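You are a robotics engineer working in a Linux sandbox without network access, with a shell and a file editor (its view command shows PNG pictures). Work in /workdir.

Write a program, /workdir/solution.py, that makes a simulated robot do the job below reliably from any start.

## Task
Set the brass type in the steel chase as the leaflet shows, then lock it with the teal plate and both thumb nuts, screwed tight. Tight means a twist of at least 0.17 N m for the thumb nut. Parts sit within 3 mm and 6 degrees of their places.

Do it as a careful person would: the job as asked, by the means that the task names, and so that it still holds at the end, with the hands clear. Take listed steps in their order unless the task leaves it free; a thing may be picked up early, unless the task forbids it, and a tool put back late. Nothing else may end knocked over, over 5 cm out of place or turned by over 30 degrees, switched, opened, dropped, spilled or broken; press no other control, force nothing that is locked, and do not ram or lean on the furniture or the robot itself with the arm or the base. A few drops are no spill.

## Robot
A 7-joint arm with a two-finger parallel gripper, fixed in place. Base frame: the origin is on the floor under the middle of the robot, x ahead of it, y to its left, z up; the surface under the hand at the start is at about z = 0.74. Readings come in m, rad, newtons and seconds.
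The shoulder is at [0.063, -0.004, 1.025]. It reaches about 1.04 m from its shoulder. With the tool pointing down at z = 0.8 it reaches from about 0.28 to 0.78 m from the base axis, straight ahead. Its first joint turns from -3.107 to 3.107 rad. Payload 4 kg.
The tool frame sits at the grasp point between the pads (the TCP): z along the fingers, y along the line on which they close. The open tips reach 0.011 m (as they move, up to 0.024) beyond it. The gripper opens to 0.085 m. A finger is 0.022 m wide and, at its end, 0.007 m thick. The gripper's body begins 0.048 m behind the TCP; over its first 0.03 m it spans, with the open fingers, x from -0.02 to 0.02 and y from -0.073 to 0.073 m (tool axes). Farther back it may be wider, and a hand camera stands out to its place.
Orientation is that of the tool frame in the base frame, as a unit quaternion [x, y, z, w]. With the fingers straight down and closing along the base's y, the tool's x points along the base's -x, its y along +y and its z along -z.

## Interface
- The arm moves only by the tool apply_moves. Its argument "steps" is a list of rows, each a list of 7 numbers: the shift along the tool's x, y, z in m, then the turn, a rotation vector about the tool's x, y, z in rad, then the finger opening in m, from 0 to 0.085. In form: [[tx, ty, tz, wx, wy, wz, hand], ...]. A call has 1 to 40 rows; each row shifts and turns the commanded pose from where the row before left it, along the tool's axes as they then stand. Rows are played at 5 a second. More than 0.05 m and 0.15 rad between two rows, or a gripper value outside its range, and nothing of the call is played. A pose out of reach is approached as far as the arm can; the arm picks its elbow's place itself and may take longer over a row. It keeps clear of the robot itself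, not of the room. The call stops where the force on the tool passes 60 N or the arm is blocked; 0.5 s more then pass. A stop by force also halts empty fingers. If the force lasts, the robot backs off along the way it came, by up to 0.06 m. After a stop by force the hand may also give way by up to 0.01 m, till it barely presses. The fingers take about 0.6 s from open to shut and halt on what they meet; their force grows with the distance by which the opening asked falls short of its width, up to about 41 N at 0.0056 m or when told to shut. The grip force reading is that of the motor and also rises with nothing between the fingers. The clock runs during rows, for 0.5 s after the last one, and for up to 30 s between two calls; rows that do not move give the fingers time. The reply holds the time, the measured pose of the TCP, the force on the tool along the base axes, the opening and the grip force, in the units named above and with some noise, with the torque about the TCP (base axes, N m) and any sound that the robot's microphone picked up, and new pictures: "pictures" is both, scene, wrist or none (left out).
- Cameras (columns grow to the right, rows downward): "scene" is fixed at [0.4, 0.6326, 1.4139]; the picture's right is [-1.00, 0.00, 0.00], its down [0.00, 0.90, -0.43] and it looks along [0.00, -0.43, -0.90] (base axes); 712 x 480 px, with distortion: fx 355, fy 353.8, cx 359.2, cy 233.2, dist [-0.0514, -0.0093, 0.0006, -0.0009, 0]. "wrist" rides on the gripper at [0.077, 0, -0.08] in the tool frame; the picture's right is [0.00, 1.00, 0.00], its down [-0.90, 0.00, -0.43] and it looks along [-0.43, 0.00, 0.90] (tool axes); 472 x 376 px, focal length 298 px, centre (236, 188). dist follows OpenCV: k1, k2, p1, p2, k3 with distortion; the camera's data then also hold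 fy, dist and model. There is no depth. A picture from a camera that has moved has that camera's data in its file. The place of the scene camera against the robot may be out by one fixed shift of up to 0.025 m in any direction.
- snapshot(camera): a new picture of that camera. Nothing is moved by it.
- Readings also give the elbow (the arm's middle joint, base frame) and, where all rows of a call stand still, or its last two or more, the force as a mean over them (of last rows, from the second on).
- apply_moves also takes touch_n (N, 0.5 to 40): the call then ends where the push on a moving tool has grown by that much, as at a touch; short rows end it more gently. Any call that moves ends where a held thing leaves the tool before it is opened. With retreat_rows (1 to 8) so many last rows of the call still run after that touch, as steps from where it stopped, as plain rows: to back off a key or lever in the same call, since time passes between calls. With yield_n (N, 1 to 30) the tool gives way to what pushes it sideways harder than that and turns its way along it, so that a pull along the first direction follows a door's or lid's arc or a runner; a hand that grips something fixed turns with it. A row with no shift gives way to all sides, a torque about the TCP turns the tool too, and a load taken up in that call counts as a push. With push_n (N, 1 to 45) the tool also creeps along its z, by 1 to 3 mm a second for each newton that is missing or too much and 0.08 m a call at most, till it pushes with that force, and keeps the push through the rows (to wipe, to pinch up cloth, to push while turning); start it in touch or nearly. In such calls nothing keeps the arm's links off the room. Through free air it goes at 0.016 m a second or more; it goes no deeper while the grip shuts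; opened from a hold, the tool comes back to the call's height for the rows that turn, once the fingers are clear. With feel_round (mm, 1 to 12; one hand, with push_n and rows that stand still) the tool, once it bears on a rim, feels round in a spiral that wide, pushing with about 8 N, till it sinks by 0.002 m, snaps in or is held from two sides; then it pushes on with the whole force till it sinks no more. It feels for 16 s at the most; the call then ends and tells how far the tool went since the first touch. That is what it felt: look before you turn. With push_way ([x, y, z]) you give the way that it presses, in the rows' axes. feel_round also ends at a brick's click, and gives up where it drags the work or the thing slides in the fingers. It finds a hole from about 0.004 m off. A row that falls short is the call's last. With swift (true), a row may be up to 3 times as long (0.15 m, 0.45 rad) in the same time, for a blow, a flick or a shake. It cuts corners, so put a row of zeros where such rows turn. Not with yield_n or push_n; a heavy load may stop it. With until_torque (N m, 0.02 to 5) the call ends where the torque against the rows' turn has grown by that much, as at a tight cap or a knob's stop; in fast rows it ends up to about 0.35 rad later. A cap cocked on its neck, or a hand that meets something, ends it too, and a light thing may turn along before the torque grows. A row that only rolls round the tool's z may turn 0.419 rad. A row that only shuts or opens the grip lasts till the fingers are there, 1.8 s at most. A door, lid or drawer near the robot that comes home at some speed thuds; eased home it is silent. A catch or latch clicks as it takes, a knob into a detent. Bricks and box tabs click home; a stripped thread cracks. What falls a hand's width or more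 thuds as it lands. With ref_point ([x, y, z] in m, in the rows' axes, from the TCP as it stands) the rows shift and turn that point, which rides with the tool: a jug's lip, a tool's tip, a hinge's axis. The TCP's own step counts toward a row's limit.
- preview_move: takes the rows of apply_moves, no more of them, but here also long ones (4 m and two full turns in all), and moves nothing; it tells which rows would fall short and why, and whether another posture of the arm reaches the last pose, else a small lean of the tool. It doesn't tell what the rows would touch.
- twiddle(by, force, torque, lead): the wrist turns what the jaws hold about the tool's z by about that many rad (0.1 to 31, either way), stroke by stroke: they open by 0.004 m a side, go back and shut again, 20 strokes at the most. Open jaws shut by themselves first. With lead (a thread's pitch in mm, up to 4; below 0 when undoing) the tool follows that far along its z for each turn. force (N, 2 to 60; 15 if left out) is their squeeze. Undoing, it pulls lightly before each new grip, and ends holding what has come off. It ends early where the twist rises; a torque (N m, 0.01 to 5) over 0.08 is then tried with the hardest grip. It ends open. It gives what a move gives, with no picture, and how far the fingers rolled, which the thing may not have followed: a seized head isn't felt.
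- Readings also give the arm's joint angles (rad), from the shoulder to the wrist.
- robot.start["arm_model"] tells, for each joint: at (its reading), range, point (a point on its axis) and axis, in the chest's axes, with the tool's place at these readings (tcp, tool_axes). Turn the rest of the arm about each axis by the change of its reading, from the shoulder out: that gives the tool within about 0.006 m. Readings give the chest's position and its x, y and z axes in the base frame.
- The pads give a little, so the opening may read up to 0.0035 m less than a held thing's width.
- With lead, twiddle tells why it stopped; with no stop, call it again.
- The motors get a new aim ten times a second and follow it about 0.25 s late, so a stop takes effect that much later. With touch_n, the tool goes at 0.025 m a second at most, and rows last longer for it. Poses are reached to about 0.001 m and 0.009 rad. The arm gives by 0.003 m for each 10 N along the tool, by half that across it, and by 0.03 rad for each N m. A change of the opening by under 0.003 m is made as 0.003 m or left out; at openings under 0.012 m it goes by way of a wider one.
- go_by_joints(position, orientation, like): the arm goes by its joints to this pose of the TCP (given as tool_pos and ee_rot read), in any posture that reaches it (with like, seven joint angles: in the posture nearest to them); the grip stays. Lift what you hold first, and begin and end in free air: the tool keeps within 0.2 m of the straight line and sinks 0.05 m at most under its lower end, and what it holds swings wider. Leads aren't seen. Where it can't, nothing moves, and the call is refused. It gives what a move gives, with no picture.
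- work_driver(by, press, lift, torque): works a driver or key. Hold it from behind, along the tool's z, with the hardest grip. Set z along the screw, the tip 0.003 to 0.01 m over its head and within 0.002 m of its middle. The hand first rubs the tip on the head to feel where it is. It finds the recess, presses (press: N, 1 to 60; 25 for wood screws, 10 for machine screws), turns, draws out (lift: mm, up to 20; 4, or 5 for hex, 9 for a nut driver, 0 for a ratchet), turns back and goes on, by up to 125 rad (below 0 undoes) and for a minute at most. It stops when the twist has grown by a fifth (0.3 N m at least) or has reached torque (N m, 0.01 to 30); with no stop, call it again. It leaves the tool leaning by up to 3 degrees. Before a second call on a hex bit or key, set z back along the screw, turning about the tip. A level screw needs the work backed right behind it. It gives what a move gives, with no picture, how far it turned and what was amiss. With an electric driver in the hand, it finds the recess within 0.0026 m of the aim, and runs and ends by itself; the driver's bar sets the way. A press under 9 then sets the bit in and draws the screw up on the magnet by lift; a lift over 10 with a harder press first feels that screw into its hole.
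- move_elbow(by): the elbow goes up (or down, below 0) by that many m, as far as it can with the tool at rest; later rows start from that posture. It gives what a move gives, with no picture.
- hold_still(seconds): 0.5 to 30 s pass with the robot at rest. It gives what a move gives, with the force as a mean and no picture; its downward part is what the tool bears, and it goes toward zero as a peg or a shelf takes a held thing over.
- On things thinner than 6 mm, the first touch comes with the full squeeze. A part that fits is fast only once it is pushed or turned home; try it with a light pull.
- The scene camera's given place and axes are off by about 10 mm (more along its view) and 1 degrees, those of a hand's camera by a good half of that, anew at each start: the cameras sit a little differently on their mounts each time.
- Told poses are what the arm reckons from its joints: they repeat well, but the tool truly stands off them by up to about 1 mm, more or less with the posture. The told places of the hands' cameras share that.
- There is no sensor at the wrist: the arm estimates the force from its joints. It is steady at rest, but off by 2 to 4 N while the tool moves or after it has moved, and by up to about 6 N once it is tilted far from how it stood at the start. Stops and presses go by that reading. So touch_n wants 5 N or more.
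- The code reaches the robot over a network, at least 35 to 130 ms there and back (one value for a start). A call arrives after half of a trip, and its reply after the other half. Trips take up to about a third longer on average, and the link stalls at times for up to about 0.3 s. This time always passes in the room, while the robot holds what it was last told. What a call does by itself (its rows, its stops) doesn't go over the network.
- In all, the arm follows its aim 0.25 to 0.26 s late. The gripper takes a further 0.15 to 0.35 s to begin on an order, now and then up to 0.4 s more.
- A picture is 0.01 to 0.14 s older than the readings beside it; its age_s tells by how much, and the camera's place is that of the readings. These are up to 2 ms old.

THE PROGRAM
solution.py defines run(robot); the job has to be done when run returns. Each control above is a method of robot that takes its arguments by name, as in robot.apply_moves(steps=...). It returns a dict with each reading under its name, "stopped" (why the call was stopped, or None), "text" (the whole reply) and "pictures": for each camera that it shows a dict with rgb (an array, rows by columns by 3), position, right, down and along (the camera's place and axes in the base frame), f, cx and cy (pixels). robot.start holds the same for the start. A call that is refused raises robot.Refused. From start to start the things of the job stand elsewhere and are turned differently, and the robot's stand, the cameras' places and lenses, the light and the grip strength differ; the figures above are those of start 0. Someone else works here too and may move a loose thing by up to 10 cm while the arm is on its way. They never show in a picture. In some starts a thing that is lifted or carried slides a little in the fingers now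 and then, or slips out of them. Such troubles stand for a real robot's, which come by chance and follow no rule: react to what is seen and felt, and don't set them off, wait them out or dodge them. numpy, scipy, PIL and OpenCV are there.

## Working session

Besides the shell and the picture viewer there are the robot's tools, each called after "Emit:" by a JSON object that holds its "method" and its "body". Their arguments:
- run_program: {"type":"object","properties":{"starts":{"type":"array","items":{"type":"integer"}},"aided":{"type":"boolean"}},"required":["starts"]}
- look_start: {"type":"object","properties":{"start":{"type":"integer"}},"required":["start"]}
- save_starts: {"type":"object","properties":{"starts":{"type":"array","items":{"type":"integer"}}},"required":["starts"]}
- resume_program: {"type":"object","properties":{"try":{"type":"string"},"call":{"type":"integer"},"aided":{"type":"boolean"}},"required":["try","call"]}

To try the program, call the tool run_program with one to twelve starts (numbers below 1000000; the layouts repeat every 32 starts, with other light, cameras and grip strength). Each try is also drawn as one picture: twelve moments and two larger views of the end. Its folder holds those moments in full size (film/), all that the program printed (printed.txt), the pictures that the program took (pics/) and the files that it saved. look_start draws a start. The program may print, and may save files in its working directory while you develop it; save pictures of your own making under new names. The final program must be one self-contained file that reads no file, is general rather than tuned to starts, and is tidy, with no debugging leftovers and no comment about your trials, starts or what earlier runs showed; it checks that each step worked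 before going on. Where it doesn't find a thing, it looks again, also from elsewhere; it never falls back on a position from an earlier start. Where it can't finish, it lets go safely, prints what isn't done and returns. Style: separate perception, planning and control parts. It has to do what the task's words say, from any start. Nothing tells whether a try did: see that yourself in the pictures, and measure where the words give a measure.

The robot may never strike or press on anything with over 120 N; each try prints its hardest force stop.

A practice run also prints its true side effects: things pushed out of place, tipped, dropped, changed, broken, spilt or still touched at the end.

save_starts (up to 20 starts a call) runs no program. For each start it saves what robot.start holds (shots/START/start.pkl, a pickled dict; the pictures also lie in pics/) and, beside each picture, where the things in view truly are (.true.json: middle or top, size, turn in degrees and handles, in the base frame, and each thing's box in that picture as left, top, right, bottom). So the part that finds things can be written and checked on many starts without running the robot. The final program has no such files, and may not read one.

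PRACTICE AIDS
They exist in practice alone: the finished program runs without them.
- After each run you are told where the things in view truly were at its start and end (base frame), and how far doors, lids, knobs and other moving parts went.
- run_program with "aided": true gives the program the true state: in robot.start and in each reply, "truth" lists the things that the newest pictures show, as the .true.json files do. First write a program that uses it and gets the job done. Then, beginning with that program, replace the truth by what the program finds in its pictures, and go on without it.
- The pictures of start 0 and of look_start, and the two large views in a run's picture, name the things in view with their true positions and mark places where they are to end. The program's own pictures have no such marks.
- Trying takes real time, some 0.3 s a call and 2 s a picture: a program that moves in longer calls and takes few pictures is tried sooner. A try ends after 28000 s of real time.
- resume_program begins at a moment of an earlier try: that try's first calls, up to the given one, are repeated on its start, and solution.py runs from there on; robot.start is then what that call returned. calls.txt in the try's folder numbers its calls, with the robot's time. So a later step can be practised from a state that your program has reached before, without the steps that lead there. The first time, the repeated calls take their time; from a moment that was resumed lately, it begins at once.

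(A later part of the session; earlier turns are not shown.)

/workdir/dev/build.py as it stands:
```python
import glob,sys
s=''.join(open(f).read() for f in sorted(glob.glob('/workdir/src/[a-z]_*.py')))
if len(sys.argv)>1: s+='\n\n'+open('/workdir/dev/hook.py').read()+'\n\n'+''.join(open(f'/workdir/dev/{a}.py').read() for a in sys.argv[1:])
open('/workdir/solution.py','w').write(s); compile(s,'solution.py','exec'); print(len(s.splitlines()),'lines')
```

Emit:
{"method": "run_program", "body": {"starts": [64,65,66,67,68,69,70,71,72,73], "aided": true}}

```text
start 64: the program ran to its end; ended at 2867 s after 1242 calls; force stops 0; side effects: none; picture: runs/031_start64/film.png
truly, at the start (base frame, m): spacer block middle [0.61, -0.138, 0.756], turned 127.0 degrees; letter k die middle [0.731, 0.323, 0.752], turned -156.0 degrees; letter n die middle [0.676, 0.302, 0.758], turned -81.0 degrees; letter a die middle [0.544, 0.407, 0.758], turned -93.0 degrees; letter h die middle [0.566, 0.257, 0.758], turned -95.0 degrees; letter t die middle [0.565, 0.187, 0.748], turned -78.0 degrees; spacer block middle [0.566, -0.064, 0.75], turned -147.0 degrees; spacer block middle [0.526, -0.038, 0.75], turned 3.0 degrees; heart die middle [0.66, 0.351, 0.758], turned -96.0 degrees; letter u die middle [0.486, 0.368, 0.75], turned 92.0 degrees; letter o die middle [0.567, 0.466, 0.752], turned -22.0 degrees; letter y die middle [0.602, 0.295, 0.758], turned -83.0 degrees; leaf die middle [0.61, 0.468, 0.752], turned 34.0 degrees; spacer block middle [0.619, -0.078, 0.756], turned -52.0 degrees; border die middle [0.535, -0.169, 0.758], turned -94.0 degrees; star die middle [0.626, 0.198, 0.755], turned -50.0 degrees
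truly, at the end (base frame, m): spacer block middle [0.612, 0.146, 0.762], turned 90.0 degrees; letter k die middle [0.65, 0.13, 0.764], turned -90.0 degrees; letter n die middle [0.65, 0.11, 0.764], turned 90.0 degrees; letter a die middle [0.65, 0.091, 0.764], turned -90.0 degrees; letter h die middle [0.65, 0.071, 0.764], turned 90.0 degrees; letter t die middle [0.649, 0.052, 0.764], turned -90.0 degrees; spacer block middle [0.612, 0.037, 0.762], turned 90.0 degrees; spacer block middle [0.65, 0.146, 0.762], turned 90.0 degrees; heart die middle [0.612, 0.131, 0.764], turned -90.0 degrees; letter u die middle [0.612, 0.112, 0.764], turned -90.0 degrees; letter o die middle [0.612, 0.091, 0.764], turned 90.0 degrees; letter y die middle [0.612, 0.071, 0.764], turned -90.0 degrees; leaf die middle [0.612, 0.053, 0.764], turned -90.0 degrees; spacer block middle [0.65, 0.037, 0.762], turned 90.0 degrees; border die middle [0.574, 0.056, 0.764], turned 90.0 degrees; star die middle [0.574, 0.091, 0.764], turned -90.0 degrees
Trouble: the spacer slipped out of the fingers
Trouble: the spacer slipped out of the fingers
Trouble: the heart slipped out of the fingers
Trouble: the O is not where it was seen
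Trouble: the leaf slipped out of the fingers
Trouble: the spacer slipped out of the fingers
Trouble: the nut slipped out of the fingers
Trouble: the nut slipped out of the fingers
Trouble: the nut is upside down: it slides over the thread
The type is set and locked.
calls 1243 cpu 168

start 65: the program ran to its end; ended at 2407 s after 1211 calls; force stops 0; side effects: none; picture: runs/031_start65/film.png
truly, at the start (base frame, m): spacer block middle [0.581, -0.136, 0.756], turned 157.0 degrees; letter k die middle [0.68, 0.314, 0.758], turned -14.0 degrees; letter n die middle [0.681, 0.355, 0.758], turned -137.0 degrees; letter a die middle [0.702, 0.459, 0.75], turned 7.0 degrees; letter h die middle [0.706, 0.184, 0.75], turned -11.0 degrees; letter t die middle [0.672, 0.215, 0.758], turned 47.0 degrees; spacer block middle [0.678, -0.052, 0.75], turned 100.0 degrees; spacer block middle [0.642, -0.078, 0.756], turned 76.0 degrees; heart die middle [0.754, 0.333, 0.754], turned -101.0 degrees; letter u die middle [0.567, 0.424, 0.758], turned -47.0 degrees; letter o die middle [0.658, 0.402, 0.758], turned -157.0 degrees; letter y die middle [0.641, 0.313, 0.758], turned 133.0 degrees; leaf die middle [0.625, 0.468, 0.752], turned 149.0 degrees; spacer block middle [0.574, -0.036, 0.75], turned 169.0 degrees; border die middle [0.678, -0.115, 0.758], turned -92.0 degrees; star die middle [0.592, 0.242, 0.758], turned 84.0 degrees
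truly, at the end (base frame, m): spacer block middle [0.662, 0.037, 0.762], turned -90.0 degrees; letter k die middle [0.7, 0.13, 0.764], turned -90.0 degrees; letter n die middle [0.7, 0.111, 0.764], turned -90.0 degrees; letter a die middle [0.7, 0.091, 0.764], turned -90.0 degrees; letter h die middle [0.7, 0.071, 0.764], turned 90.0 degrees; letter t die middle [0.7, 0.052, 0.764], turned -90.0 degrees; spacer block middle [0.7, 0.146, 0.762], turned -90.0 degrees; spacer block middle [0.662, 0.146, 0.762], turned -90.0 degrees; heart die middle [0.662, 0.131, 0.764], turned -90.0 degrees; letter u die middle [0.662, 0.112, 0.764], turned -90.0 degrees; letter o die middle [0.662, 0.091, 0.764], turned 90.0 degrees; letter y die middle [0.662, 0.071, 0.764], turned -90.0 degrees; leaf die middle [0.662, 0.053, 0.764], turned -90.0 degrees; spacer block middle [0.7, 0.036, 0.762], turned -90.0 degrees; border die middle [0.626, 0.052, 0.766], turned 90.0 degrees; star die middle [0.625, 0.091, 0.764], turned -90.0 degrees
Trouble: the heart slipped out of the fingers
Trouble: the U slipped out of the fingers
Trouble: the Y slipped out of the fingers
Trouble: the spacer slipped out of the fingers
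Trouble: the border slipped out of the fingers
Trouble: there is no way to take the border
Trouble: there is no way to take the border
Trouble: there is no way to take the border
Trouble: there is no way to take the border
Trouble: there is no way to take the border
Trouble: there is no way to take the border
Trouble: there is no way to take the border
Trouble: there is no way to take the border
Trouble: there is no way to take the border
Trouble: there is no way to take the border
Trouble: there is no way to take the border
Trouble: there is no way to take the border
Trouble: there is no way to take the border
Trouble: there is no way to take the border
Giving up: the border would not go into its place
Not in place: border, plate, nut, nut
calls 1212 cpu 275

start 66: the program ran to its end; ended at 2444 s after 1058 calls; force stops 0; side effects: none; picture: runs/031_start66/film.png
truly, at the start (base frame, m): spacer block middle [0.507, -0.06, 0.756], turned -79.0 degrees; letter k die middle [0.654, 0.445, 0.752], turned 15.0 degrees; letter n die middle [0.552, 0.451, 0.758], turned -94.0 degrees; letter a die middle [0.5, 0.491, 0.758], turned -164.0 degrees; letter h die middle [0.465, 0.407, 0.758], turned -94.0 degrees; letter t die middle [0.601, 0.289, 0.748], turned 93.0 degrees; spacer block middle [0.463, 0.058, 0.75], turned -82.0 degrees; spacer block middle [0.577, -0.005, 0.756], turned -47.0 degrees; heart die middle [0.593, 0.466, 0.758], turned 51.0 degrees; letter u die middle [0.494, 0.451, 0.758], turned -85.0 degrees; letter o die middle [0.641, 0.56, 0.75], turned -24.0 degrees; letter y die middle [0.599, 0.406, 0.758], turned -172.0 degrees; leaf die middle [0.522, 0.549, 0.752], turned -179.0 degrees; spacer block middle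 [0.543, 0.043, 0.75], turned -46.0 degrees; border die middle [0.559, -0.046, 0.758], turned -16.0 degrees; star die middle [0.501, 0.351, 0.758], turned 120.0 degrees
truly, at the end (base frame, m): spacer block middle [0.562, 0.137, 0.762], turned -90.0 degrees; letter k die middle [0.6, 0.23, 0.764], turned -90.0 degrees; letter n die middle [0.6, 0.21, 0.764], turned 90.0 degrees; letter a die middle [0.6, 0.191, 0.764], turned -90.0 degrees; letter h die middle [0.6, 0.171, 0.764], turned -90.0 degrees; letter t die middle [0.6, 0.152, 0.764], turned -90.0 degrees; spacer block middle [0.599, 0.137, 0.762], turned 90.0 degrees; spacer block middle [0.562, 0.246, 0.762], turned 90.0 degrees; heart die middle [0.562, 0.231, 0.764], turned -90.0 degrees; letter u die middle [0.562, 0.212, 0.764], turned -90.0 degrees; letter o die middle [0.562, 0.191, 0.764], turned 90.0 degrees; letter y die middle [0.562, 0.171, 0.764], turned -90.0 degrees; leaf die middle [0.562, 0.153, 0.764], turned -90.0 degrees; spacer block middle [0.6, 0.246, 0.762], turned -90.0 degrees; border die middle [0.524, 0.227, 0.764], turned 90.0 degrees; star die middle [0.524, 0.191, 0.764], turned -90.0 degrees
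Trouble: the K slipped out of the fingers
Trouble: the T slipped out of the fingers
Trouble: the U slipped out of the fingers
Trouble: the nut slipped out of the fingers
Trouble: the nut is upside down: it slides over the thread
Trouble: the nut is not where it was seen
The type is set and locked.
calls 1059 cpu 139

start 67: the program ran to its end; ended at 3294 s after 1602 calls; force stops 0; side effects: none; picture: runs/031_start67/film.png
truly, at the start (base frame, m): spacer block middle [0.468, -0.142, 0.75], turned 60.0 degrees; letter k die middle [0.685, 0.225, 0.752], turned -131.0 degrees; letter n die middle [0.596, 0.213, 0.758], turned -146.0 degrees; letter a die middle [0.601, 0.366, 0.752], turned 160.0 degrees; letter h die middle [0.52, 0.094, 0.754], turned -156.0 degrees; letter t die middle [0.482, 0.161, 0.758], turned 8.0 degrees; spacer block middle [0.465, -0.298, 0.756], turned 122.0 degrees; spacer block middle [0.533, -0.211, 0.756], turned 87.0 degrees; heart die middle [0.547, 0.25, 0.758], turned -131.0 degrees; letter u die middle [0.669, 0.316, 0.751], turned -166.0 degrees; letter o die middle [0.61, 0.307, 0.758], turned -86.0 degrees; letter y die middle [0.558, 0.208, 0.758], turned -9.0 degrees; leaf die middle [0.504, 0.319, 0.758], turned -14.0 degrees; spacer block middle [0.534, -0.157, 0.75], turned 138.0 degrees; border die middle [0.47, -0.197, 0.758], turned -175.0 degrees; star die middle [0.602, 0.093, 0.754], turned -30.0 degrees
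truly, at the end (base frame, m): spacer block middle [0.6, -0.063, 0.762], turned -90.0 degrees; letter k die middle [0.6, 0.03, 0.764], turned -90.0 degrees; letter n die middle [0.6, 0.011, 0.764], turned -90.0 degrees; letter a die middle [0.6, -0.009, 0.764], turned -90.0 degrees; letter h die middle [0.6, -0.029, 0.764], turned 90.0 degrees; letter t die middle [0.6, -0.048, 0.764], turned -90.0 degrees; spacer block middle [0.562, 0.046, 0.762], turned -90.0 degrees; spacer block middle [0.562, -0.063, 0.762], turned -90.0 degrees; heart die middle [0.562, 0.031, 0.764], turned -90.0 degrees; letter u die middle [0.562, 0.012, 0.764], turned -90.0 degrees; letter o die middle [0.562, -0.009, 0.764], turned 90.0 degrees; letter y die middle [0.562, -0.029, 0.764], turned -90.0 degrees; leaf die middle [0.562, -0.047, 0.764], turned -90.0 degrees; spacer block middle [0.6, 0.046, 0.762], turned 90.0 degrees; border die middle [0.524, 0.027, 0.764], turned -90.0 degrees; star die middle [0.525, -0.008, 0.764], turned -90.0 degrees
Trouble: the K slipped out of the fingers
Trouble: the A slipped out of the fingers
Trouble: the H slipped out of the fingers
Trouble: the H has slid in the fingers
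Trouble: the T slipped out of the fingers
Trouble: the spacer slipped out of the fingers
Trouble: the spacer slipped out of the fingers
Trouble: the spot for the U is not free
Trouble: the O slipped out of the fingers
Trouble: the leaf slipped out of the fingers
Trouble: the leaf slipped out of the fingers
Trouble: the leaf slipped out of the fingers
Trouble: the leaf slipped out of the fingers
Trouble: the spacer slipped out of the fingers
Trouble: the border slipped out of the fingers
Trouble: the star slipped out of the fingers
Trouble: the leaf is not where it was seen
Trouble: the leaf is not where it was seen
Trouble: the nut is not where it was seen
Giving up: the border would not go into its place
Not in place: border, plate, nut, nut
calls 1603 cpu 304

start 68: the program ran to its end; ended at 2476 s after 1080 calls; force stops 0; side effects: none; picture: runs/031_start68/film.png
truly, at the start (base frame, m): spacer block middle [0.574, -0.192, 0.756], turned -95.0 degrees; letter k die middle [0.66, 0.245, 0.758], turned 0.0 degrees; letter n die middle [0.736, 0.277, 0.752], turned 11.0 degrees; letter a die middle [0.544, 0.357, 0.758], turned -93.0 degrees; letter h die middle [0.663, 0.17, 0.758], turned -27.0 degrees; letter t die middle [0.551, 0.164, 0.758], turned 103.0 degrees; spacer block middle [0.515, -0.075, 0.75], turned 122.0 degrees; spacer block middle [0.614, -0.197, 0.756], turned 152.0 degrees; heart die middle [0.637, 0.295, 0.758], turned -1.0 degrees; letter u die middle [0.705, 0.157, 0.755], turned 35.0 degrees; letter o die middle [0.587, 0.399, 0.755], turned -135.0 degrees; letter y die middle [0.626, 0.258, 0.758], turned -156.0 degrees; leaf die middle [0.649, 0.401, 0.752], turned 72.0 degrees; spacer block middle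 [0.512, -0.202, 0.756], turned -128.0 degrees; border die middle [0.513, -0.246, 0.758], turned 15.0 degrees; star die middle [0.519, 0.111, 0.752], turned -113.0 degrees
truly, at the end (base frame, m): spacer block middle [0.649, -0.013, 0.762], turned 90.0 degrees; letter k die middle [0.65, 0.079, 0.764], turned -90.0 degrees; letter n die middle [0.65, 0.06, 0.764], turned 90.0 degrees; letter a die middle [0.65, 0.04, 0.764], turned -90.0 degrees; letter h die middle [0.65, 0.02, 0.764], turned 90.0 degrees; letter t die middle [0.65, 0.002, 0.764], turned -90.0 degrees; spacer block middle [0.65, 0.096, 0.762], turned -90.0 degrees; spacer block middle [0.612, -0.013, 0.762], turned 89.0 degrees; heart die middle [0.612, 0.081, 0.764], turned -90.0 degrees; letter u die middle [0.612, 0.062, 0.764], turned -90.0 degrees; letter o die middle [0.612, 0.041, 0.764], turned 90.0 degrees; letter y die middle [0.612, 0.021, 0.764], turned -90.0 degrees; leaf die middle [0.612, 0.003, 0.764], turned -90.0 degrees; spacer block middle [0.612, 0.096, 0.762], turned 90.0 degrees; border die middle [0.574, 0.077, 0.764], turned -90.0 degrees; star die middle [0.574, 0.041, 0.764], turned -90.0 degrees
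Trouble: the A slipped out of the fingers
Trouble: the spacer slipped out of the fingers
Trouble: the spacer slipped out of the fingers
Trouble: the U slipped out of the fingers
Trouble: the Y slipped out of the fingers
Trouble: the border slipped out of the fingers
Trouble: the plate slipped out of the fingers
Trouble: the nut slipped out of the fingers
The type is set and locked.
calls 1081 cpu 171

start 69: the program ran to its end; ended at 3339 s after 1550 calls; force stops 0; side effects: none; picture: runs/031_start69/film.png
truly, at the start (base frame, m): spacer block middle [0.631, -0.143, 0.756], turned -27.0 degrees; letter k die middle [0.787, 0.295, 0.752], turned 109.0 degrees; letter n die middle [0.652, 0.301, 0.758], turned -94.0 degrees; letter a die middle [0.635, 0.35, 0.758], turned -21.0 degrees; letter h die middle [0.573, 0.111, 0.752], turned 91.0 degrees; letter t die middle [0.591, 0.196, 0.758], turned 37.0 degrees; spacer block middle [0.712, -0.1, 0.75], turned 91.0 degrees; spacer block middle [0.579, -0.231, 0.756], turned -134.0 degrees; heart die middle [0.722, 0.297, 0.758], turned -16.0 degrees; letter u die middle [0.549, 0.252, 0.755], turned 131.0 degrees; letter o die middle [0.661, 0.41, 0.752], turned -178.0 degrees; letter y die middle [0.652, 0.245, 0.758], turned -83.0 degrees; leaf die middle [0.612, 0.411, 0.752], turned -52.0 degrees; spacer block middle [0.576, -0.189, 0.756], turned -62.0 degrees; border die middle [0.663, -0.189, 0.758], turned -171.0 degrees; star die middle [0.716, 0.136, 0.75], turned 12.0 degrees
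truly, at the end (base frame, m): spacer block middle [0.7, -0.013, 0.762], turned 90.0 degrees; letter k die middle [0.699, 0.08, 0.764], turned -90.0 degrees; letter n die middle [0.7, 0.06, 0.764], turned -90.0 degrees; letter a die middle [0.7, 0.041, 0.764], turned -90.0 degrees; letter h die middle [0.7, 0.021, 0.764], turned 90.0 degrees; letter t die middle [0.7, 0.002, 0.764], turned -90.0 degrees; spacer block middle [0.7, 0.096, 0.762], turned -90.0 degrees; spacer block middle [0.662, -0.013, 0.762], turned 90.0 degrees; heart die middle [0.662, 0.081, 0.764], turned -90.0 degrees; letter u die middle [0.662, 0.062, 0.764], turned -90.0 degrees; letter o die middle [0.662, 0.041, 0.764], turned -90.0 degrees; letter y die middle [0.662, 0.021, 0.764], turned -90.0 degrees; leaf die middle [0.662, 0.003, 0.764], turned -90.0 degrees; spacer block middle [0.662, 0.096, 0.762], turned 90.0 degrees; border die middle [0.624, 0.077, 0.764], turned 90.0 degrees; star die middle [0.625, 0.041, 0.764], turned -90.0 degrees
Trouble: the K slipped out of the fingers
Trouble: the N slipped out of the fingers
Trouble: the O slipped out of the fingers
Trouble: the Y is not where it was seen
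Trouble: the Y slipped out of the fingers
Trouble: the leaf slipped out of the fingers
Trouble: the spacer slipped out of the fingers
Trouble: the border slipped out of the fingers
Trouble: the star slipped out of the fingers
Trouble: the O is not where it was seen
Trouble: the plate slipped out of the fingers
Trouble: the nut slipped out of the fingers
Trouble: the nut slipped out of the fingers
Trouble: the O is not where it was seen
Trouble: the fingers did not shut on the T
Trouble: the O is not where it was seen
Trouble: the fingers did not shut on the T
Trouble: the fingers did not shut on the O
Trouble: the fingers did not shut on the T
Trouble: the fingers did not shut on the K
Trouble: the fingers did not shut on the T
Trouble: the fingers did not shut on the K
Trouble: the nut is upside down: it slides over the thread
Giving up: the nut would not go into its place
Not in place: nut
calls 1551 cpu 278

start 70: the program ran to its end; ended at 1658 s after 846 calls; force stops 0; side effects: none; picture: runs/031_start70/film.png
truly, at the start (base frame, m): spacer block middle [0.405, 0.006, 0.75], turned -151.0 degrees; letter k die middle [0.629, 0.276, 0.752], turned 33.0 degrees; letter n die middle [0.511, 0.294, 0.758], turned -8.0 degrees; letter a die middle [0.457, 0.345, 0.758], turned 109.0 degrees; letter h die middle [0.516, 0.161, 0.758], turned -80.0 degrees; letter t die middle [0.459, 0.144, 0.752], turned -46.0 degrees; spacer block middle [0.474, -0.145, 0.756], turned -87.0 degrees; spacer block middle [0.441, -0.114, 0.75], turned -14.0 degrees; heart die middle [0.581, 0.303, 0.758], turned 26.0 degrees; letter u die middle [0.604, 0.181, 0.755], turned -142.0 degrees; letter o die middle [0.482, 0.41, 0.75], turned 9.0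 degrees; letter y die middle [0.502, 0.245, 0.758], turned -83.0 degrees; leaf die middle [0.567, 0.404, 0.752], turned 87.0 degrees; spacer block middle [0.427, -0.233, 0.756], turned -118.0 degrees; border die middle [0.506, -0.203, 0.758], turned 34.0 degrees; star die middle [0.464, 0.274, 0.758], turned -116.0 degrees
truly, at the end (base frame, m): spacer block middle [0.55, 0.096, 0.762], turned 90.0 degrees; letter k die middle [0.55, 0.08, 0.764], turned -90.0 degrees; letter n die middle [0.55, 0.061, 0.764], turned -90.0 degrees; letter a die middle [0.55, 0.041, 0.764], turned -90.0 degrees; letter h die middle [0.55, 0.021, 0.764], turned 90.0 degrees; letter t die middle [0.55, 0.002, 0.764], turned -90.0 degrees; spacer block middle [0.512, 0.096, 0.762], turned 90.0 degrees; spacer block middle [0.55, -0.013, 0.762], turned 90.0 degrees; heart die middle [0.553, 0.317, 0.754], turned 179.0 degrees; letter u die middle [0.604, 0.181, 0.755], turned -143.0 degrees; letter o die middle [0.482, 0.41, 0.75], turned 9.0 degrees; letter y die middle [0.502, 0.245, 0.758], turned -83.0 degrees; leaf die middle [0.567, 0.404, 0.752], turned 87.0 degrees; spacer block middle [0.427, -0.233, 0.756], turned -118.0 degrees; border die middle [0.506, -0.203, 0.758], turned 34.0 degrees; star die middle [0.464, 0.274, 0.758], turned -116.0 degrees
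Trouble: the spacer slipped out of the fingers
Trouble: the K slipped out of the fingers
Trouble: the N slipped out of the fingers
Trouble: the H has slid in the fingers
Trouble: the T slipped out of the fingers
Trouble: the T is not where it was seen
Trouble: the heart slipped out of the fingers
Giving up: the heart would not go into its place
Not in place: heart, U, O, Y, leaf, spacer, border, star, border, plate, nut, nut
calls 847 cpu 156

start 71: the program ran to its end; ended at 2490 s after 1141 calls; force stops 0; side effects: none; picture: runs/031_start71/film.png
truly, at the start (base frame, m): spacer block middle [0.43, -0.059, 0.756], turned -173.0 degrees; letter k die middle [0.56, 0.345, 0.758], turned 0.0 degrees; letter n die middle [0.541, 0.382, 0.758], turned 53.0 degrees; letter a die middle [0.52, 0.51, 0.75], turned 68.0 degrees; letter h die middle [0.574, 0.245, 0.755], turned 124.0 degrees; letter t die middle [0.495, 0.259, 0.758], turned -150.0 degrees; spacer block middle [0.472, -0.109, 0.756], turned 168.0 degrees; spacer block middle [0.542, -0.01, 0.75], turned -11.0 degrees; heart die middle [0.631, 0.4, 0.752], turned -122.0 degrees; letter u die middle [0.442, 0.471, 0.758], turned 159.0 degrees; letter o die middle [0.56, 0.457, 0.758], turned -86.0 degrees; letter y die middle [0.502, 0.345, 0.758], turned -83.0 degrees; leaf die middle [0.522, 0.438, 0.758], turned -49.0 degrees; spacer block middle [0.422, -0.122, 0.756], turned -58.0 degrees; border die middle [0.528, -0.128, 0.758], turned -159.0 degrees; star die middle [0.419, 0.232, 0.749], turned -114.0 degrees
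truly, at the end (base frame, m): spacer block middle [0.55, 0.087, 0.762], turned 90.0 degrees; letter k die middle [0.55, 0.18, 0.764], turned -90.0 degrees; letter n die middle [0.55, 0.161, 0.764], turned 90.0 degrees; letter a die middle [0.55, 0.141, 0.764], turned -90.0 degrees; letter h die middle [0.55, 0.121, 0.764], turned 90.0 degrees; letter t die middle [0.55, 0.102, 0.764], turned -90.0 degrees; spacer block middle [0.512, 0.196, 0.762], turned -90.0 degrees; spacer block middle [0.55, 0.196, 0.762], turned 90.0 degrees; heart die middle [0.512, 0.181, 0.764], turned -90.0 degrees; letter u die middle [0.512, 0.162, 0.764], turned -90.0 degrees; letter o die middle [0.512, 0.141, 0.764], turned 90.0 degrees; letter y die middle [0.512, 0.121, 0.764], turned -90.0 degrees; leaf die middle [0.512, 0.103, 0.764], turned -90.0 degrees; spacer block middle [0.512, 0.087, 0.762], turned 90.0 degrees; border die middle [0.475, 0.177, 0.764], turned -90.0 degrees; star die middle [0.475, 0.142, 0.764], turned -90.0 degrees
Trouble: the spacer slipped out of the fingers
Trouble: the U slipped out of the fingers
Trouble: the leaf slipped out of the fingers
Trouble: the star slipped out of the fingers
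Trouble: the border slipped out of the fingers
Trouble: there is no way to take the border
Trouble: there is no way to take the border
Trouble: there is no way to take the border
Trouble: there is no way to take the border
Trouble: there is no way to take the border
Trouble: there is no way to take the border
Trouble: there is no way to take the border
Trouble: there is no way to take the border
Trouble: there is no way to take the border
Trouble: there is no way to take the border
Trouble: there is no way to take the border
Trouble: there is no way to take the border
Trouble: there is no way to take the border
Trouble: there is no way to take the border
Giving up: the border would not go into its place
Not in place: border, plate, nut, nut
calls 1141 cpu 290

start 72: the program ran to its end; ended at 2398 s after 1060 calls; force stops 0; side effects: none; picture: runs/031_start72/film.png
truly, at the start (base frame, m): spacer block middle [0.544, -0.195, 0.756], turned 17.0 degrees; letter k die middle [0.542, 0.315, 0.758], turned 63.0 degrees; letter n die middle [0.676, 0.306, 0.752], turned 104.0 degrees; letter a die middle [0.564, 0.36, 0.758], turned -98.0 degrees; letter h die middle [0.617, 0.2, 0.758], turned -130.0 degrees; letter t die middle [0.488, 0.191, 0.758], turned -11.0 degrees; spacer block middle [0.467, -0.074, 0.75], turned 138.0 degrees; spacer block middle [0.484, -0.197, 0.756], turned -117.0 degrees; heart die middle [0.603, 0.261, 0.758], turned 175.0 degrees; letter u die middle [0.487, 0.33, 0.758], turned 4.0 degrees; letter o die middle [0.61, 0.357, 0.758], turned -86.0 degrees; letter y die middle [0.552, 0.245, 0.758], turned -83.0 degrees; leaf die middle [0.601, 0.401, 0.754], turned -30.0 degrees; spacer block middle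 [0.492, -0.245, 0.756], turned -171.0 degrees; border die middle [0.493, -0.128, 0.758], turned -44.0 degrees; star die middle [0.557, 0.165, 0.758], turned -28.0 degrees
truly, at the end (base frame, m): spacer block middle [0.599, -0.013, 0.762], turned 90.0 degrees; letter k die middle [0.6, 0.08, 0.764], turned -90.0 degrees; letter n die middle [0.6, 0.06, 0.764], turned -90.0 degrees; letter a die middle [0.6, 0.041, 0.764], turned -90.0 degrees; letter h die middle [0.6, 0.021, 0.764], turned -90.0 degrees; letter t die middle [0.6, 0.002, 0.764], turned -90.0 degrees; spacer block middle [0.6, 0.096, 0.762], turned -90.0 degrees; spacer block middle [0.562, 0.096, 0.762], turned 90.0 degrees; heart die middle [0.562, 0.081, 0.764], turned -90.0 degrees; letter u die middle [0.562, 0.062, 0.764], turned -90.0 degrees; letter o die middle [0.562, 0.041, 0.764], turned 90.0 degrees; letter y die middle [0.562, 0.021, 0.764], turned -90.0 degrees; leaf die middle [0.562, 0.003, 0.764], turned -90.0 degrees; spacer block middle [0.562, -0.013, 0.762], turned -90.0 degrees; border die middle [0.524, 0.077, 0.764], turned 90.0 degrees; star die middle [0.525, 0.041, 0.764], turned -90.0 degrees
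Trouble: the K slipped out of the fingers
Trouble: the heart slipped out of the fingers
Trouble: the leaf is not where it was seen
Trouble: the star slipped out of the fingers
Trouble: the border slipped out of the fingers
Trouble: the border slipped out of the fingers
Trouble: the plate slipped out of the fingers
Trouble: the nut slipped out of the fingers
Trouble: the nut slipped out of the fingers
The type is set and locked.
calls 1061 cpu 148

start 73: the program ran to its end; ended at 3544 s after 1517 calls; force stops 0; side effects: none; picture: runs/031_start73/film.png
truly, at the start (base frame, m): spacer block middle [0.614, -0.228, 0.756], turned -86.0 degrees; letter k die middle [0.738, 0.197, 0.752], turned -86.0 degrees; letter n die middle [0.637, 0.252, 0.758], turned 74.0 degrees; letter a die middle [0.641, 0.353, 0.755], turned -55.0 degrees; letter h die middle [0.56, 0.192, 0.758], turned 30.0 degrees; letter t die middle [0.565, 0.096, 0.75], turned -6.0 degrees; spacer block middle [0.518, -0.228, 0.756], turned 36.0 degrees; spacer block middle [0.588, -0.286, 0.756], turned -178.0 degrees; heart die middle [0.713, 0.2, 0.748], turned -161.0 degrees; letter u die middle [0.537, 0.314, 0.758], turned -151.0 degrees; letter o die middle [0.666, 0.309, 0.758], turned -90.0 degrees; letter y die middle [0.72, 0.265, 0.749], turned -133.0 degrees; leaf die middle [0.586, 0.313, 0.758], turned -159.0 degrees; spacer block middle [0.515, -0.189, 0.756], turned -92.0 degrees; border die middle [0.543, -0.293, 0.758], turned -121.0 degrees; star die middle [0.513, 0.15, 0.758], turned -23.0 degrees
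truly, at the end (base frame, m): spacer block middle [0.65, -0.063, 0.762], turned 90.0 degrees; letter k die middle [0.65, 0.03, 0.764], turned -90.0 degrees; letter n die middle [0.65, 0.01, 0.764], turned 90.0 degrees; letter a die middle [0.65, -0.009, 0.764], turned -90.0 degrees; letter h die middle [0.65, -0.029, 0.764], turned 90.0 degrees; letter t die middle [0.65, -0.048, 0.764], turned -90.0 degrees; spacer block middle [0.612, -0.063, 0.762], turned -90.0 degrees; spacer block middle [0.612, 0.046, 0.762], turned -90.0 degrees; heart die middle [0.612, 0.031, 0.764], turned -90.0 degrees; letter u die middle [0.612, 0.012, 0.764], turned -90.0 degrees; letter o die middle [0.612, -0.009, 0.764], turned -90.0 degrees; letter y die middle [0.612, -0.029, 0.764], turned -90.0 degrees; leaf die middle [0.612, -0.047, 0.764], turned -90.0 degrees; spacer block middle [0.65, 0.046, 0.762], turned 90.0 degrees; border die middle [0.574, -0.044, 0.764], turned 90.0 degrees; star die middle [0.575, -0.009, 0.764], turned -90.0 degrees
Trouble: the N slipped out of the fingers
Trouble: the A slipped out of the fingers
Trouble: the T is not where it was seen
Trouble: the spacer slipped out of the fingers
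Trouble: the heart slipped out of the fingers
Trouble: the O slipped out of the fingers
Trouble: the Y slipped out of the fingers
Trouble: the Y slipped out of the fingers
Trouble: the spacer slipped out of the fingers
Trouble: the border slipped out of the fingers
Trouble: there is no way to take the border
Trouble: there is no way to take the border
Trouble: the plate slipped out of the fingers
Trouble: the plate slipped out of the fingers
Trouble: the nut slipped out of the fingers
Trouble: the nut is upside down: it slides over the thread
Trouble: the nut slipped out of the fingers
The type is set and locked.
calls 1518 cpu 241
```

```bash
cd /workdir/dev; python3 build.py; for s in 70 67; do echo "=== $s"; grep -v " check .* True\|hover\|let go" ../runs/031_start$s/dev.txt | tail -52 | cut -c1-200; done
```

```text
2812 lines
=== 70
#632 == place 8 heart cpu 131
#638  examine heart@[553 317 753] t90f -> heart@[553 317 753] t90f d [-0.2  0.4 -0. ]
#645  took w20.0 [-0.1  0.  -0.7] [ 0.  -0.2 -0. ] F [ 1.3 -1.3  0.1]
#649  put heart@[553 317 753] t90f lean 0
#649 == place 8 heart cpu 133
#655  examine heart@[553 317 753] t90f -> heart@[554 318 753] t90f d [0.9 0.8 0. ]
#661  took w20.0 [-0.3  0.   0.1] [ 0.  -0.1  0. ] F [1.  0.3 1.1]
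#665  put heart@[553 317 753] t90f lean 0
#665 == place 8 heart cpu 134
#671  examine heart@[553 317 753] t90f -> heart@[552 317 753] t90f d [-0.6  0.4 -0. ]
#677  took w20.0 [-0.4  0.   0.6] [ 0.  -0.3 -0. ] F [-1.1 -0.4  1.9]
#681  put heart@[553 317 753] t90f lean 0
#681 == place 8 heart cpu 137
#687  examine heart@[553 317 753] t90f -> heart@[553 317 753] t90f d [-0.5 -0.2 -0. ]
#693  took w20.0 [-0.3  0.   0.3] [-0. -0.  0.] F [ 1.1 -0.1  0.6]
#697  put heart@[553 317 753] t90f lean 0
#697 == place 8 heart cpu 139
#703  examine heart@[553 317 753] t90f -> heart@[553 317 753] t90f d [ 0.3 -0.1 -0. ]
#709  took w20.0 [ 0.2  0.  -0.2] [0. 0. 0.] F [ 0.7 -1.6  2.6]
#713  put heart@[553 317 753] t90f lean 0
#713 == place 8 heart cpu 141
#719  examine heart@[553 317 753] t90f -> heart@[553 318 753] t90f d [-0.1  1.4  0. ]
#725  took w20.0 [-0.7  0.   0. ] [-0.   0.1  0. ] F [-0.5  0.2  0.1]
#729  put heart@[553 317 753] t90f lean 0
#729 == place 8 heart cpu 142
#736  examine heart@[553 317 753] t90f -> heart@[553 317 753] t90f d [-0.3  0.1  0. ]
#742  took w20.0 [-0.4  0.  -0.1] [-0.   0.1  0. ] F [-0.1 -1.5  0. ]
#746  put heart@[553 317 753] t90f lean 0
#746 == place 8 heart cpu 144
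#753  examine heart@[553 317 753] t90f -> heart@[554 317 753] t90f d [0.7 0.1 0. ]
#759  took w20.0 [0.6 0.  0.2] [-0.   0.1 -0. ] F [ 0.8 -1.3  0. ]
#763  put heart@[553 317 753] t90f lean 0
#763 == place 8 heart cpu 146
#770  examine heart@[553 317 753] t90f -> heart@[553 317 753] t90f d [-0.1 -0.2  0. ]
#776  took w20.0 [ 0.1  0.  -0.2] [ 0. -0. -0.] F [0.  1.4 1.2]
#780  put heart@[553 317 753] t90f lean 0
#780 == place 8 heart cpu 148
#786  examine heart@[553 317 753] t90f -> heart@[553 317 753] t90f d [-0.1 -0.3 -0. ]
#792  took w20.0 [0.5 0.  0. ] [-0.  -0.3 -0. ] F [-1.   0.8  0.9]
#796  put heart@[553 317 753] t90f lean 0
#796 == place 8 heart cpu 150
#803  examine heart@[553 317 753] t90f -> heart@[553 317 753] t90f d [ 0.1 -0.2  0. ]
#809  took w20.0 [0.3 0.  0.5] [ 0.  -0.1 -0. ] F [0.  0.2 0.6]
#813  put heart@[553 317 753] t90f lean 0
#813 == place 8 heart cpu 152
#819  examine heart@[553 317 753] t90f -> heart@[554 317 753] t90f d [0.7 0.2 0. ]
#825  took w20.0 [0.2 0.  0.3] [ 0.  -0.3  0. ] F [0.9 0.5 0. ]
#829  put heart@[553 317 753] t90f lean 0
#829 == place 8 heart cpu 154
#835  examine heart@[553 317 753] t90f -> heart@[553 316 753] t90f d [ 0.2 -0.7  0. ]
#841  took w20.0 [0.2 0.  0.4] [-0.  0.  0.] F [0.6 1.9 1.5]
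#845  put heart@[553 317 753] t90f lean 0
=== 67
#1287  examine star@[462  70 751] t0f -> star@[463  69 751] t0f d [ 0.1 -0.4  0. ]
#1294  took w19.9 [-0.4  0.   0.5] [-0.   0.2 -0. ] F [-0.3  2.3 -0.1]
#1296  bring hold [ 0.  -0.  -0.5] [-0.  0.  0.] chase [0.3 0.3 0. ] [ 0. -0.  0.]
#1306 == place 16 border cpu 209
#1314  examine border?@[443 -93 751] t180f -> border?@[442 -92 751] t180f d [-0.5  0.5 -0. ]
#1320  took w19.9 [-0.4  0.  -0.3] [-0.   0.3  0. ] F [ 0.3  1.4 -1.7]
#1324  put border?@[ 497 -225  757] t180f lean 0
#1324 == place 16 border cpu 215
#1332  examine border?@[ 497 -225  757] t180f -> border?@[ 497 -225  757] t180f d [ 0.3  0.1 -0. ]
#1339  took w19.9 [-0.3  0.  -0.5] [0.  0.2 0. ] F [-0.3  1.7 -2.1]
#1341    STOP put_down stopped in row 9: the force on the tool changed by as much as was asked; the commanded pose now lies on the row's line, as far along as the tool got F [-0.8, 3.7, 1.6] p [ 509.9
#1343  put border?@[ 497 -225  772] t90f lean 57
#1343 == place 16 border cpu 218
#1352  examine border?@[ 497 -225  772] t90f -> leaf@[ 497 -226  763] t94 d [ 0.  -0.4 -9.3]
#1352 == place 16 border cpu 220
#1359  examine leaf@[ 497 -226  763] t94 -> leaf@[ 496 -225  763] t99 d [-0.3  0.4  0.3]
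#1362  MISHAP the leaf is not where it was seen
#1362  search [ 496.4 -225.2  763. ]
#1371   found ['O?@[ 497 -224  767] t15', 'O?@[ 498 -225  786] t179']
#1371 == place 16 border cpu 225
#1381  examine O?@[ 497 -224  767] t15 -> O?@[ 498 -225  766] t1 d [ 1.  -0.5 -0.8]
#1388  took w19.9 [0.  0.  0.1] [-0.  -0.3 -0. ] F [-0.3  3.3 -2.8]
#1391    STOP put_down stopped in row 9: the force on the tool changed by as much as was asked; the commanded pose now lies on the row's line, as far along as the tool got F [0.6, 1.4, 2.4] p [ 544.9 
#1393  put O?@[ 545 -213  757] t0f lean 0
#1393 == place 16 border cpu 230
#1401  examine O?@[ 545 -213  757] t0f -> leaf@[ 548 -214  756] t103 d [ 3.1 -1.2 -0.8]
#1401 == place 16 border cpu 231
#1408  examine leaf@[ 548 -214  756] t103 -> leaf@[ 547 -215  764] t96 d [-1.1 -0.3  7.4]
#1411  MISHAP the leaf is not where it was seen
#1411  search [ 546.6 -214.7  763.8]
#1420   found ['plate@[ 586 -347  751] t0f', 'K?@[ 554 -217  771] t15', 'leaf@[ 556 -219  751] t80']
#1420 == place 16 border cpu 238
#1430  examine K?@[ 554 -217  771] t15 -> leaf@[ 556 -217  762] t91 d [ 1.7 -0.5 -9.8]
#1430 == place 16 border cpu 240
#1430 sweep
#1472 == place 16 border cpu 260
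#1478  examine nut@[ 655 -389  752] t0f -> nut@[ 655 -389  752] t0f d [-0.1  0.  -0. ]
#1478 == place 16 border cpu 262
#1484  examine nut@[ 498 -408  752] t0f -> nut@[ 498 -408  752] t0f d [-0.2 -0.2  0. ]
#1484 == place 16 border cpu 263
#1493  examine O?@[ 556 -218  756] t90f -> leaf@[ 557 -218  765] t101 d [ 1.  -0.1  9.1]
#1493 == place 16 border cpu 269
#1500  examine nut@[815 359 762] t22 -> None d 
#1500  MISHAP the nut is not where it was seen
#1500  search [815.  358.5 761.9]
#1508   found []
#1508 == place 16 border cpu 270
#1508 sweep
#1546 == place 16 border cpu 285
#1554  examine O?@[ 556 -218  763] t89 -> leaf@[ 556 -218  763] t95 d [0.2 0.  0.3]
#1554 == place 16 border cpu 288
#1554 sweep
```

```bash
cd /workdir/dev; for s in 65 71; do echo "=== $s"; grep -v " check .* True\|hover\|let go" ../runs/031_start$s/dev.txt | grep -A14 "border slipped" | tail -16 | cut -c1-200; done; echo === 69;  grep -v " check .* True\|hover\|let go" ../runs/031_start69/dev.txt | sed -n '/nut slipped/,$p' | cut -c1-170 | head -100
```

```text
=== 65
#956  MISHAP the border slipped out of the fingers
#956  search [624.9  53.8 822.6]
#966   found ['border@[626  52 767] t57']
#966 == place 16 border cpu 146
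#973  examine border@[625  57 763] t0 -> border@[626  52 766] t56 d [ 1.8 -4.8  3.2]
#973 == place 16 border cpu 147
#979  examine border@[626  52 766] t56 -> border@[626  52 767] t56 d [-0.1 -0.3  0.2]
#979  MISHAP there is no way to take the border
#979  search [626.4  51.8 766.5]
#988   found ['border@[626  52 766] t57']
#988 == place 16 border cpu 156
#995  examine border@[626  52 766] t57 -> border@[626  52 767] t56 d [ 0.  -0.1  0.3]
#995  MISHAP there is no way to take the border
#995  search [626.5  52.  766.6]
#1005   found ['border@[626  52 766] t57']
=== 71
#852  MISHAP the border slipped out of the fingers
#852  search [475.4 104.4 823.1]
#861   found ['border?@[476 106 764] t149']
#861 == place 16 border cpu 145
#868  examine border@[474 107 763] t0 -> border?@[477 105 765] t145 d [ 2.3 -1.8  1.7]
#868 == place 16 border cpu 147
#877  examine border?@[477 105 765] t145 -> border?@[477 106 765] t145 d [-0.   0.3  0.1]
#877  MISHAP there is no way to take the border
#877  search [476.5 105.8 764.7]
#887   found ['border?@[477 105 764] t149']
#887 == place 16 border cpu 157
#897  examine border?@[477 105 764] t149 -> border?@[476 106 765] t146 d [-0.1  0.4  0.8]
#897  MISHAP there is no way to take the border
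#897  search [476.4 105.8 764.7]
#907   found ['border?@[477 105 764] t149']
=== 69
#1141  MISHAP the nut slipped out of the fingers
#1141  search [ 697.  -111.5  812.8]
#1150  check 17 False [0.6 0.1 2.4] [-0.  -3.6  0. ]
#1150   UNFILLED 17
#1150   found ['plate@[662 -49 765] t15', 'nut@[ 672 -137  752] t0f']
#1150 == place 17 plate cpu 182
#1157  examine plate@[662 -48 757] t0 -> None d 
#1157 == place 18 nut cpu 183
#1163  check 17 False [0.7 1.8 3. ] [-0.8 -4.   0.6]
#1163   UNFILLED 17
#1163  examine nut@[699 -59 768] t0 -> None d 
#1163 == place 17 plate cpu 183
#1169  examine plate@[662 -48 757] t0 -> None d 
#1169 == place 18 nut cpu 184
#1175  examine nut@[ 672 -137  752] t0f -> nut@[ 672 -137  752] t0f d [-0.1 -0.1  0. ]
#1181  took w24.1 [0.3 0.  0. ] [-0.  -0.3  0. ] F [3.1 1.  0.8]
#1183  bring hold [ 0.1 -0.  -0.1] [ 0. -0.  0.] chase [ 0.7 -0.4  0. ] [ 0.   0.  -0.1]
#1185  studs h -3.3 [-0.0003, 0.0001, -0.0015] [ 2.8 -1.1  7.7]
#1186  twiddle False [698.8 -59.4 792.1] {'wrist_torque': [-0.12, 0.46, 0.07], 'opening': 0.0372, 'fingers rolled': 6.283, 'strokes': 3}
#1188  twiddle False [699.2 -59.5 790. ] {'wrist_torque': [0.07, 0.31, -0.04], 'opening': 0.0372, 'fingers rolled': 12.566, 'strokes': 6}
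#1190  twiddle False [699.3 -59.7 789.3] {'wrist_torque': [-0.11, 0.49, 0.1], 'opening': 0.0372, 'fingers rolled': 12.566, 'strokes': 6}
#1192    STOP twiddle the twist at the wrist rose to the torque asked for F [0.0, 0.2, 1.3] p [699.1 -59.9 790.2]
#1192  twiddle True [699.1 -59.9 790.2] {'wrist_torque': [0.17, 0.09, 0.11], 'opening': 0.0372, 'fingers rolled': 6.283, 'strokes': 5}
#1193 == place 18 nut cpu 186
#1199  examine nut@[699 -60 768] t0 -> None d 
#1199 == place 18 nut cpu 187
#1203    STOP twiddle the twist at the wrist rose to the torque asked for F [2.9, 0.8, 1.4] p [699.1 -59.7 791. ]
#1203  twiddle True [699.1 -59.7 791. ] {'wrist_torque': [0.07, 0.63, -0.1], 'opening': 0.0372, 'fingers rolled': 0.017, 'strokes': 2}
#1204    STOP twiddle the twist at the wrist rose to the torque asked for F [1.8, 1.0, 3.1] p [699.  -59.6 791.2]
#1204  twiddle True [699.  -59.6 791.2] {'wrist_torque': [-0.12, 0.29, -0.08], 'opening': 0.0364, 'fingers rolled': 0.035, 'strokes': 2}
#1211  examine nut@[699 -60 768] t0 -> None d 
#1211 == place 19 nut cpu 188
#1217  examine nut@[ 730 -317  752] t0f -> nut@[ 730 -317  752] t0f d [-0.1 -0.2  0. ]
#1223  took w24.8 [-0.3  0.  -0.5] [ 0. -0. -0.] F [2.  0.7 0.5]
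#1227  put nut@[ 512 -283  746] t0f lean 11
#1227 == place 19 nut cpu 189
#1234  examine nut@[ 512 -283  746] t0f -> nut@[ 512 -283  746] t0f d [-0.1  0.  -0. ]
#1241  took w24.4 [-0.5  0.   0.5] [ 0.  -0.1  0. ] F [2.1 0.5 1.2]
#1241  FORCED DROP 0
#1243  MISHAP the nut slipped out of the fingers
#1243  search [624.3 -60.3 813.9]
#1252   found ['border?@[639 -42 769] t137']
#1252 == place 19 nut cpu 194
#1259  examine nut@[625 -60 768] t0 -> None d 
#1259 == place 19 nut cpu 197
#1268  examine border?@[641 -44 772] t41 -> O?@[624 -39 772] t90f d [-17.7   5.1   0.1]
#1270  MISHAP the O is not where it was seen
#1270  search [623.5 -38.7 772.1]
#1279   found ['border?@[640 -44 772] t140']
#1279 == place 19 nut cpu 202
#1288  examine border?@[640 -44 772] t140 -> T?@[624 -43 773] t36 d [-16.    1.5   1.6]
#1295  MISHAP the fingers did not shut on the T
#1295  search [623.6 -42.8 773.3]
#1305   found ['border?@[642 -47 775] t45', 'T?@[625 -47 771] t138']
#1305 == place 19 nut cpu 210
#1315  examine border?@[642 -47 775] t45 -> O?@[627 -44 772] t90f d [-14.8   3.5  -3.3]
#1317  MISHAP the O is not where it was seen
#1317  search [627.2 -43.6 772.1]
#1326   found ['border?@[644 -42 772] t133', 'K?@[626 -46 773] t142']
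#1326 == place 19 nut cpu 217
#1335  examine border?@[644 -42 772] t133 -> T?@[625 -42 775] t32 d [-18.6   0.2   2.6]
#1341  MISHAP the fingers did not shut on the T
#1341  search [625.2 -42.1 774.6]
#1351   found ['border?@[644 -46 773] t49']
#1351 == place 19 nut cpu 224
#1360  examine border?@[644 -46 773] t49 -> O?@[627 -42 773] t35 d [-17.4   4.4  -0.3]
#1366  MISHAP the fingers did not shut on the O
#1366  search [626.7 -41.8 773.1]
#1376   found ['border?@[642 -43 774] t30']
#1376 == place 19 nut cpu 230
#1385  examine border?@[642 -43 774] t30 -> T?@[626 -43 773] t30 d [-16.   -0.2  -0.7]
#1392  MISHAP the fingers did not shut on the T
#1392  search [626.1 -43.1 773.5]
#1402   found ['border?@[642 -40 771] t133']
#1402 == place 19 nut cpu 242
#1411  examine border?@[642 -40 771] t133 -> K?@[626 -40 773] t0f d [-16.5  -0.3   2.4]
#1418  MISHAP the fingers did not shut on the K
#1418  search [625.8 -40.3 773.2]
#1428   found ['border?@[634 -36 765] t20']
#1428 == place 19 nut cpu 248
#1438  examine border?@[634 -36 765] t20 -> T?@[626 -44 773] t0f d [-8.  -8.3  8.4]
#1444  MISHAP the fingers did not shut on the T
#1444  search [626.2 -44.3 773.2]
#1454   found ['border?@[647 -46 772] t130']
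#1454 == place 19 nut cpu 262
#1463  examine border?@[647 -46 772] t130 -> K?@[629 -42 772] t90f d [-18.5   3.5  -0.2]
#1469  MISHAP the fingers did not shut on the K
#1469  search [628.9 -42.2 771.7]
#1479   found ['border?@[640 -41 764] t141', 'T?@[629 -47 775] t137']
#1479 == place 19 nut cpu 269
#1488  examine border?@[640 -41 764] t141 -> T?@[627 -44 772] t90f d [-13.3  -2.8   7.4]
#1494  took w12.0 [ 0.   0.3 -0.4] [-0. -0.  0.] F [ 1.1 -0.8 -0.6]
#1498  put T?@[ 584 -163  756] t90f lean 0
#1498 == place 19 nut cpu 273
#1507  examine T?@[ 584 -163  756] t90f -> nut@[ 573 -167  758] t90f d [-11.6  -3.9   2.1]
#1514  took w24.8 [ 0.1  0.  -0.1] [ 0.   0.1 -0. ] F [4.2 0.8 0.1]
#1518  put nut@[ 584 -163  752] t0f lean 68
#1518 == place 19 nut cpu 275
#1527  examine nut@[ 584 -163  752] t0f -> nut@[ 584 -163  752] t0f d [-0.6 -0.2 -0. ]
#1534  took w24.8 [-0.5  0.  -0.3] [ 0. -0.  0.] F [ 3.5 -0.8  2. ]
```

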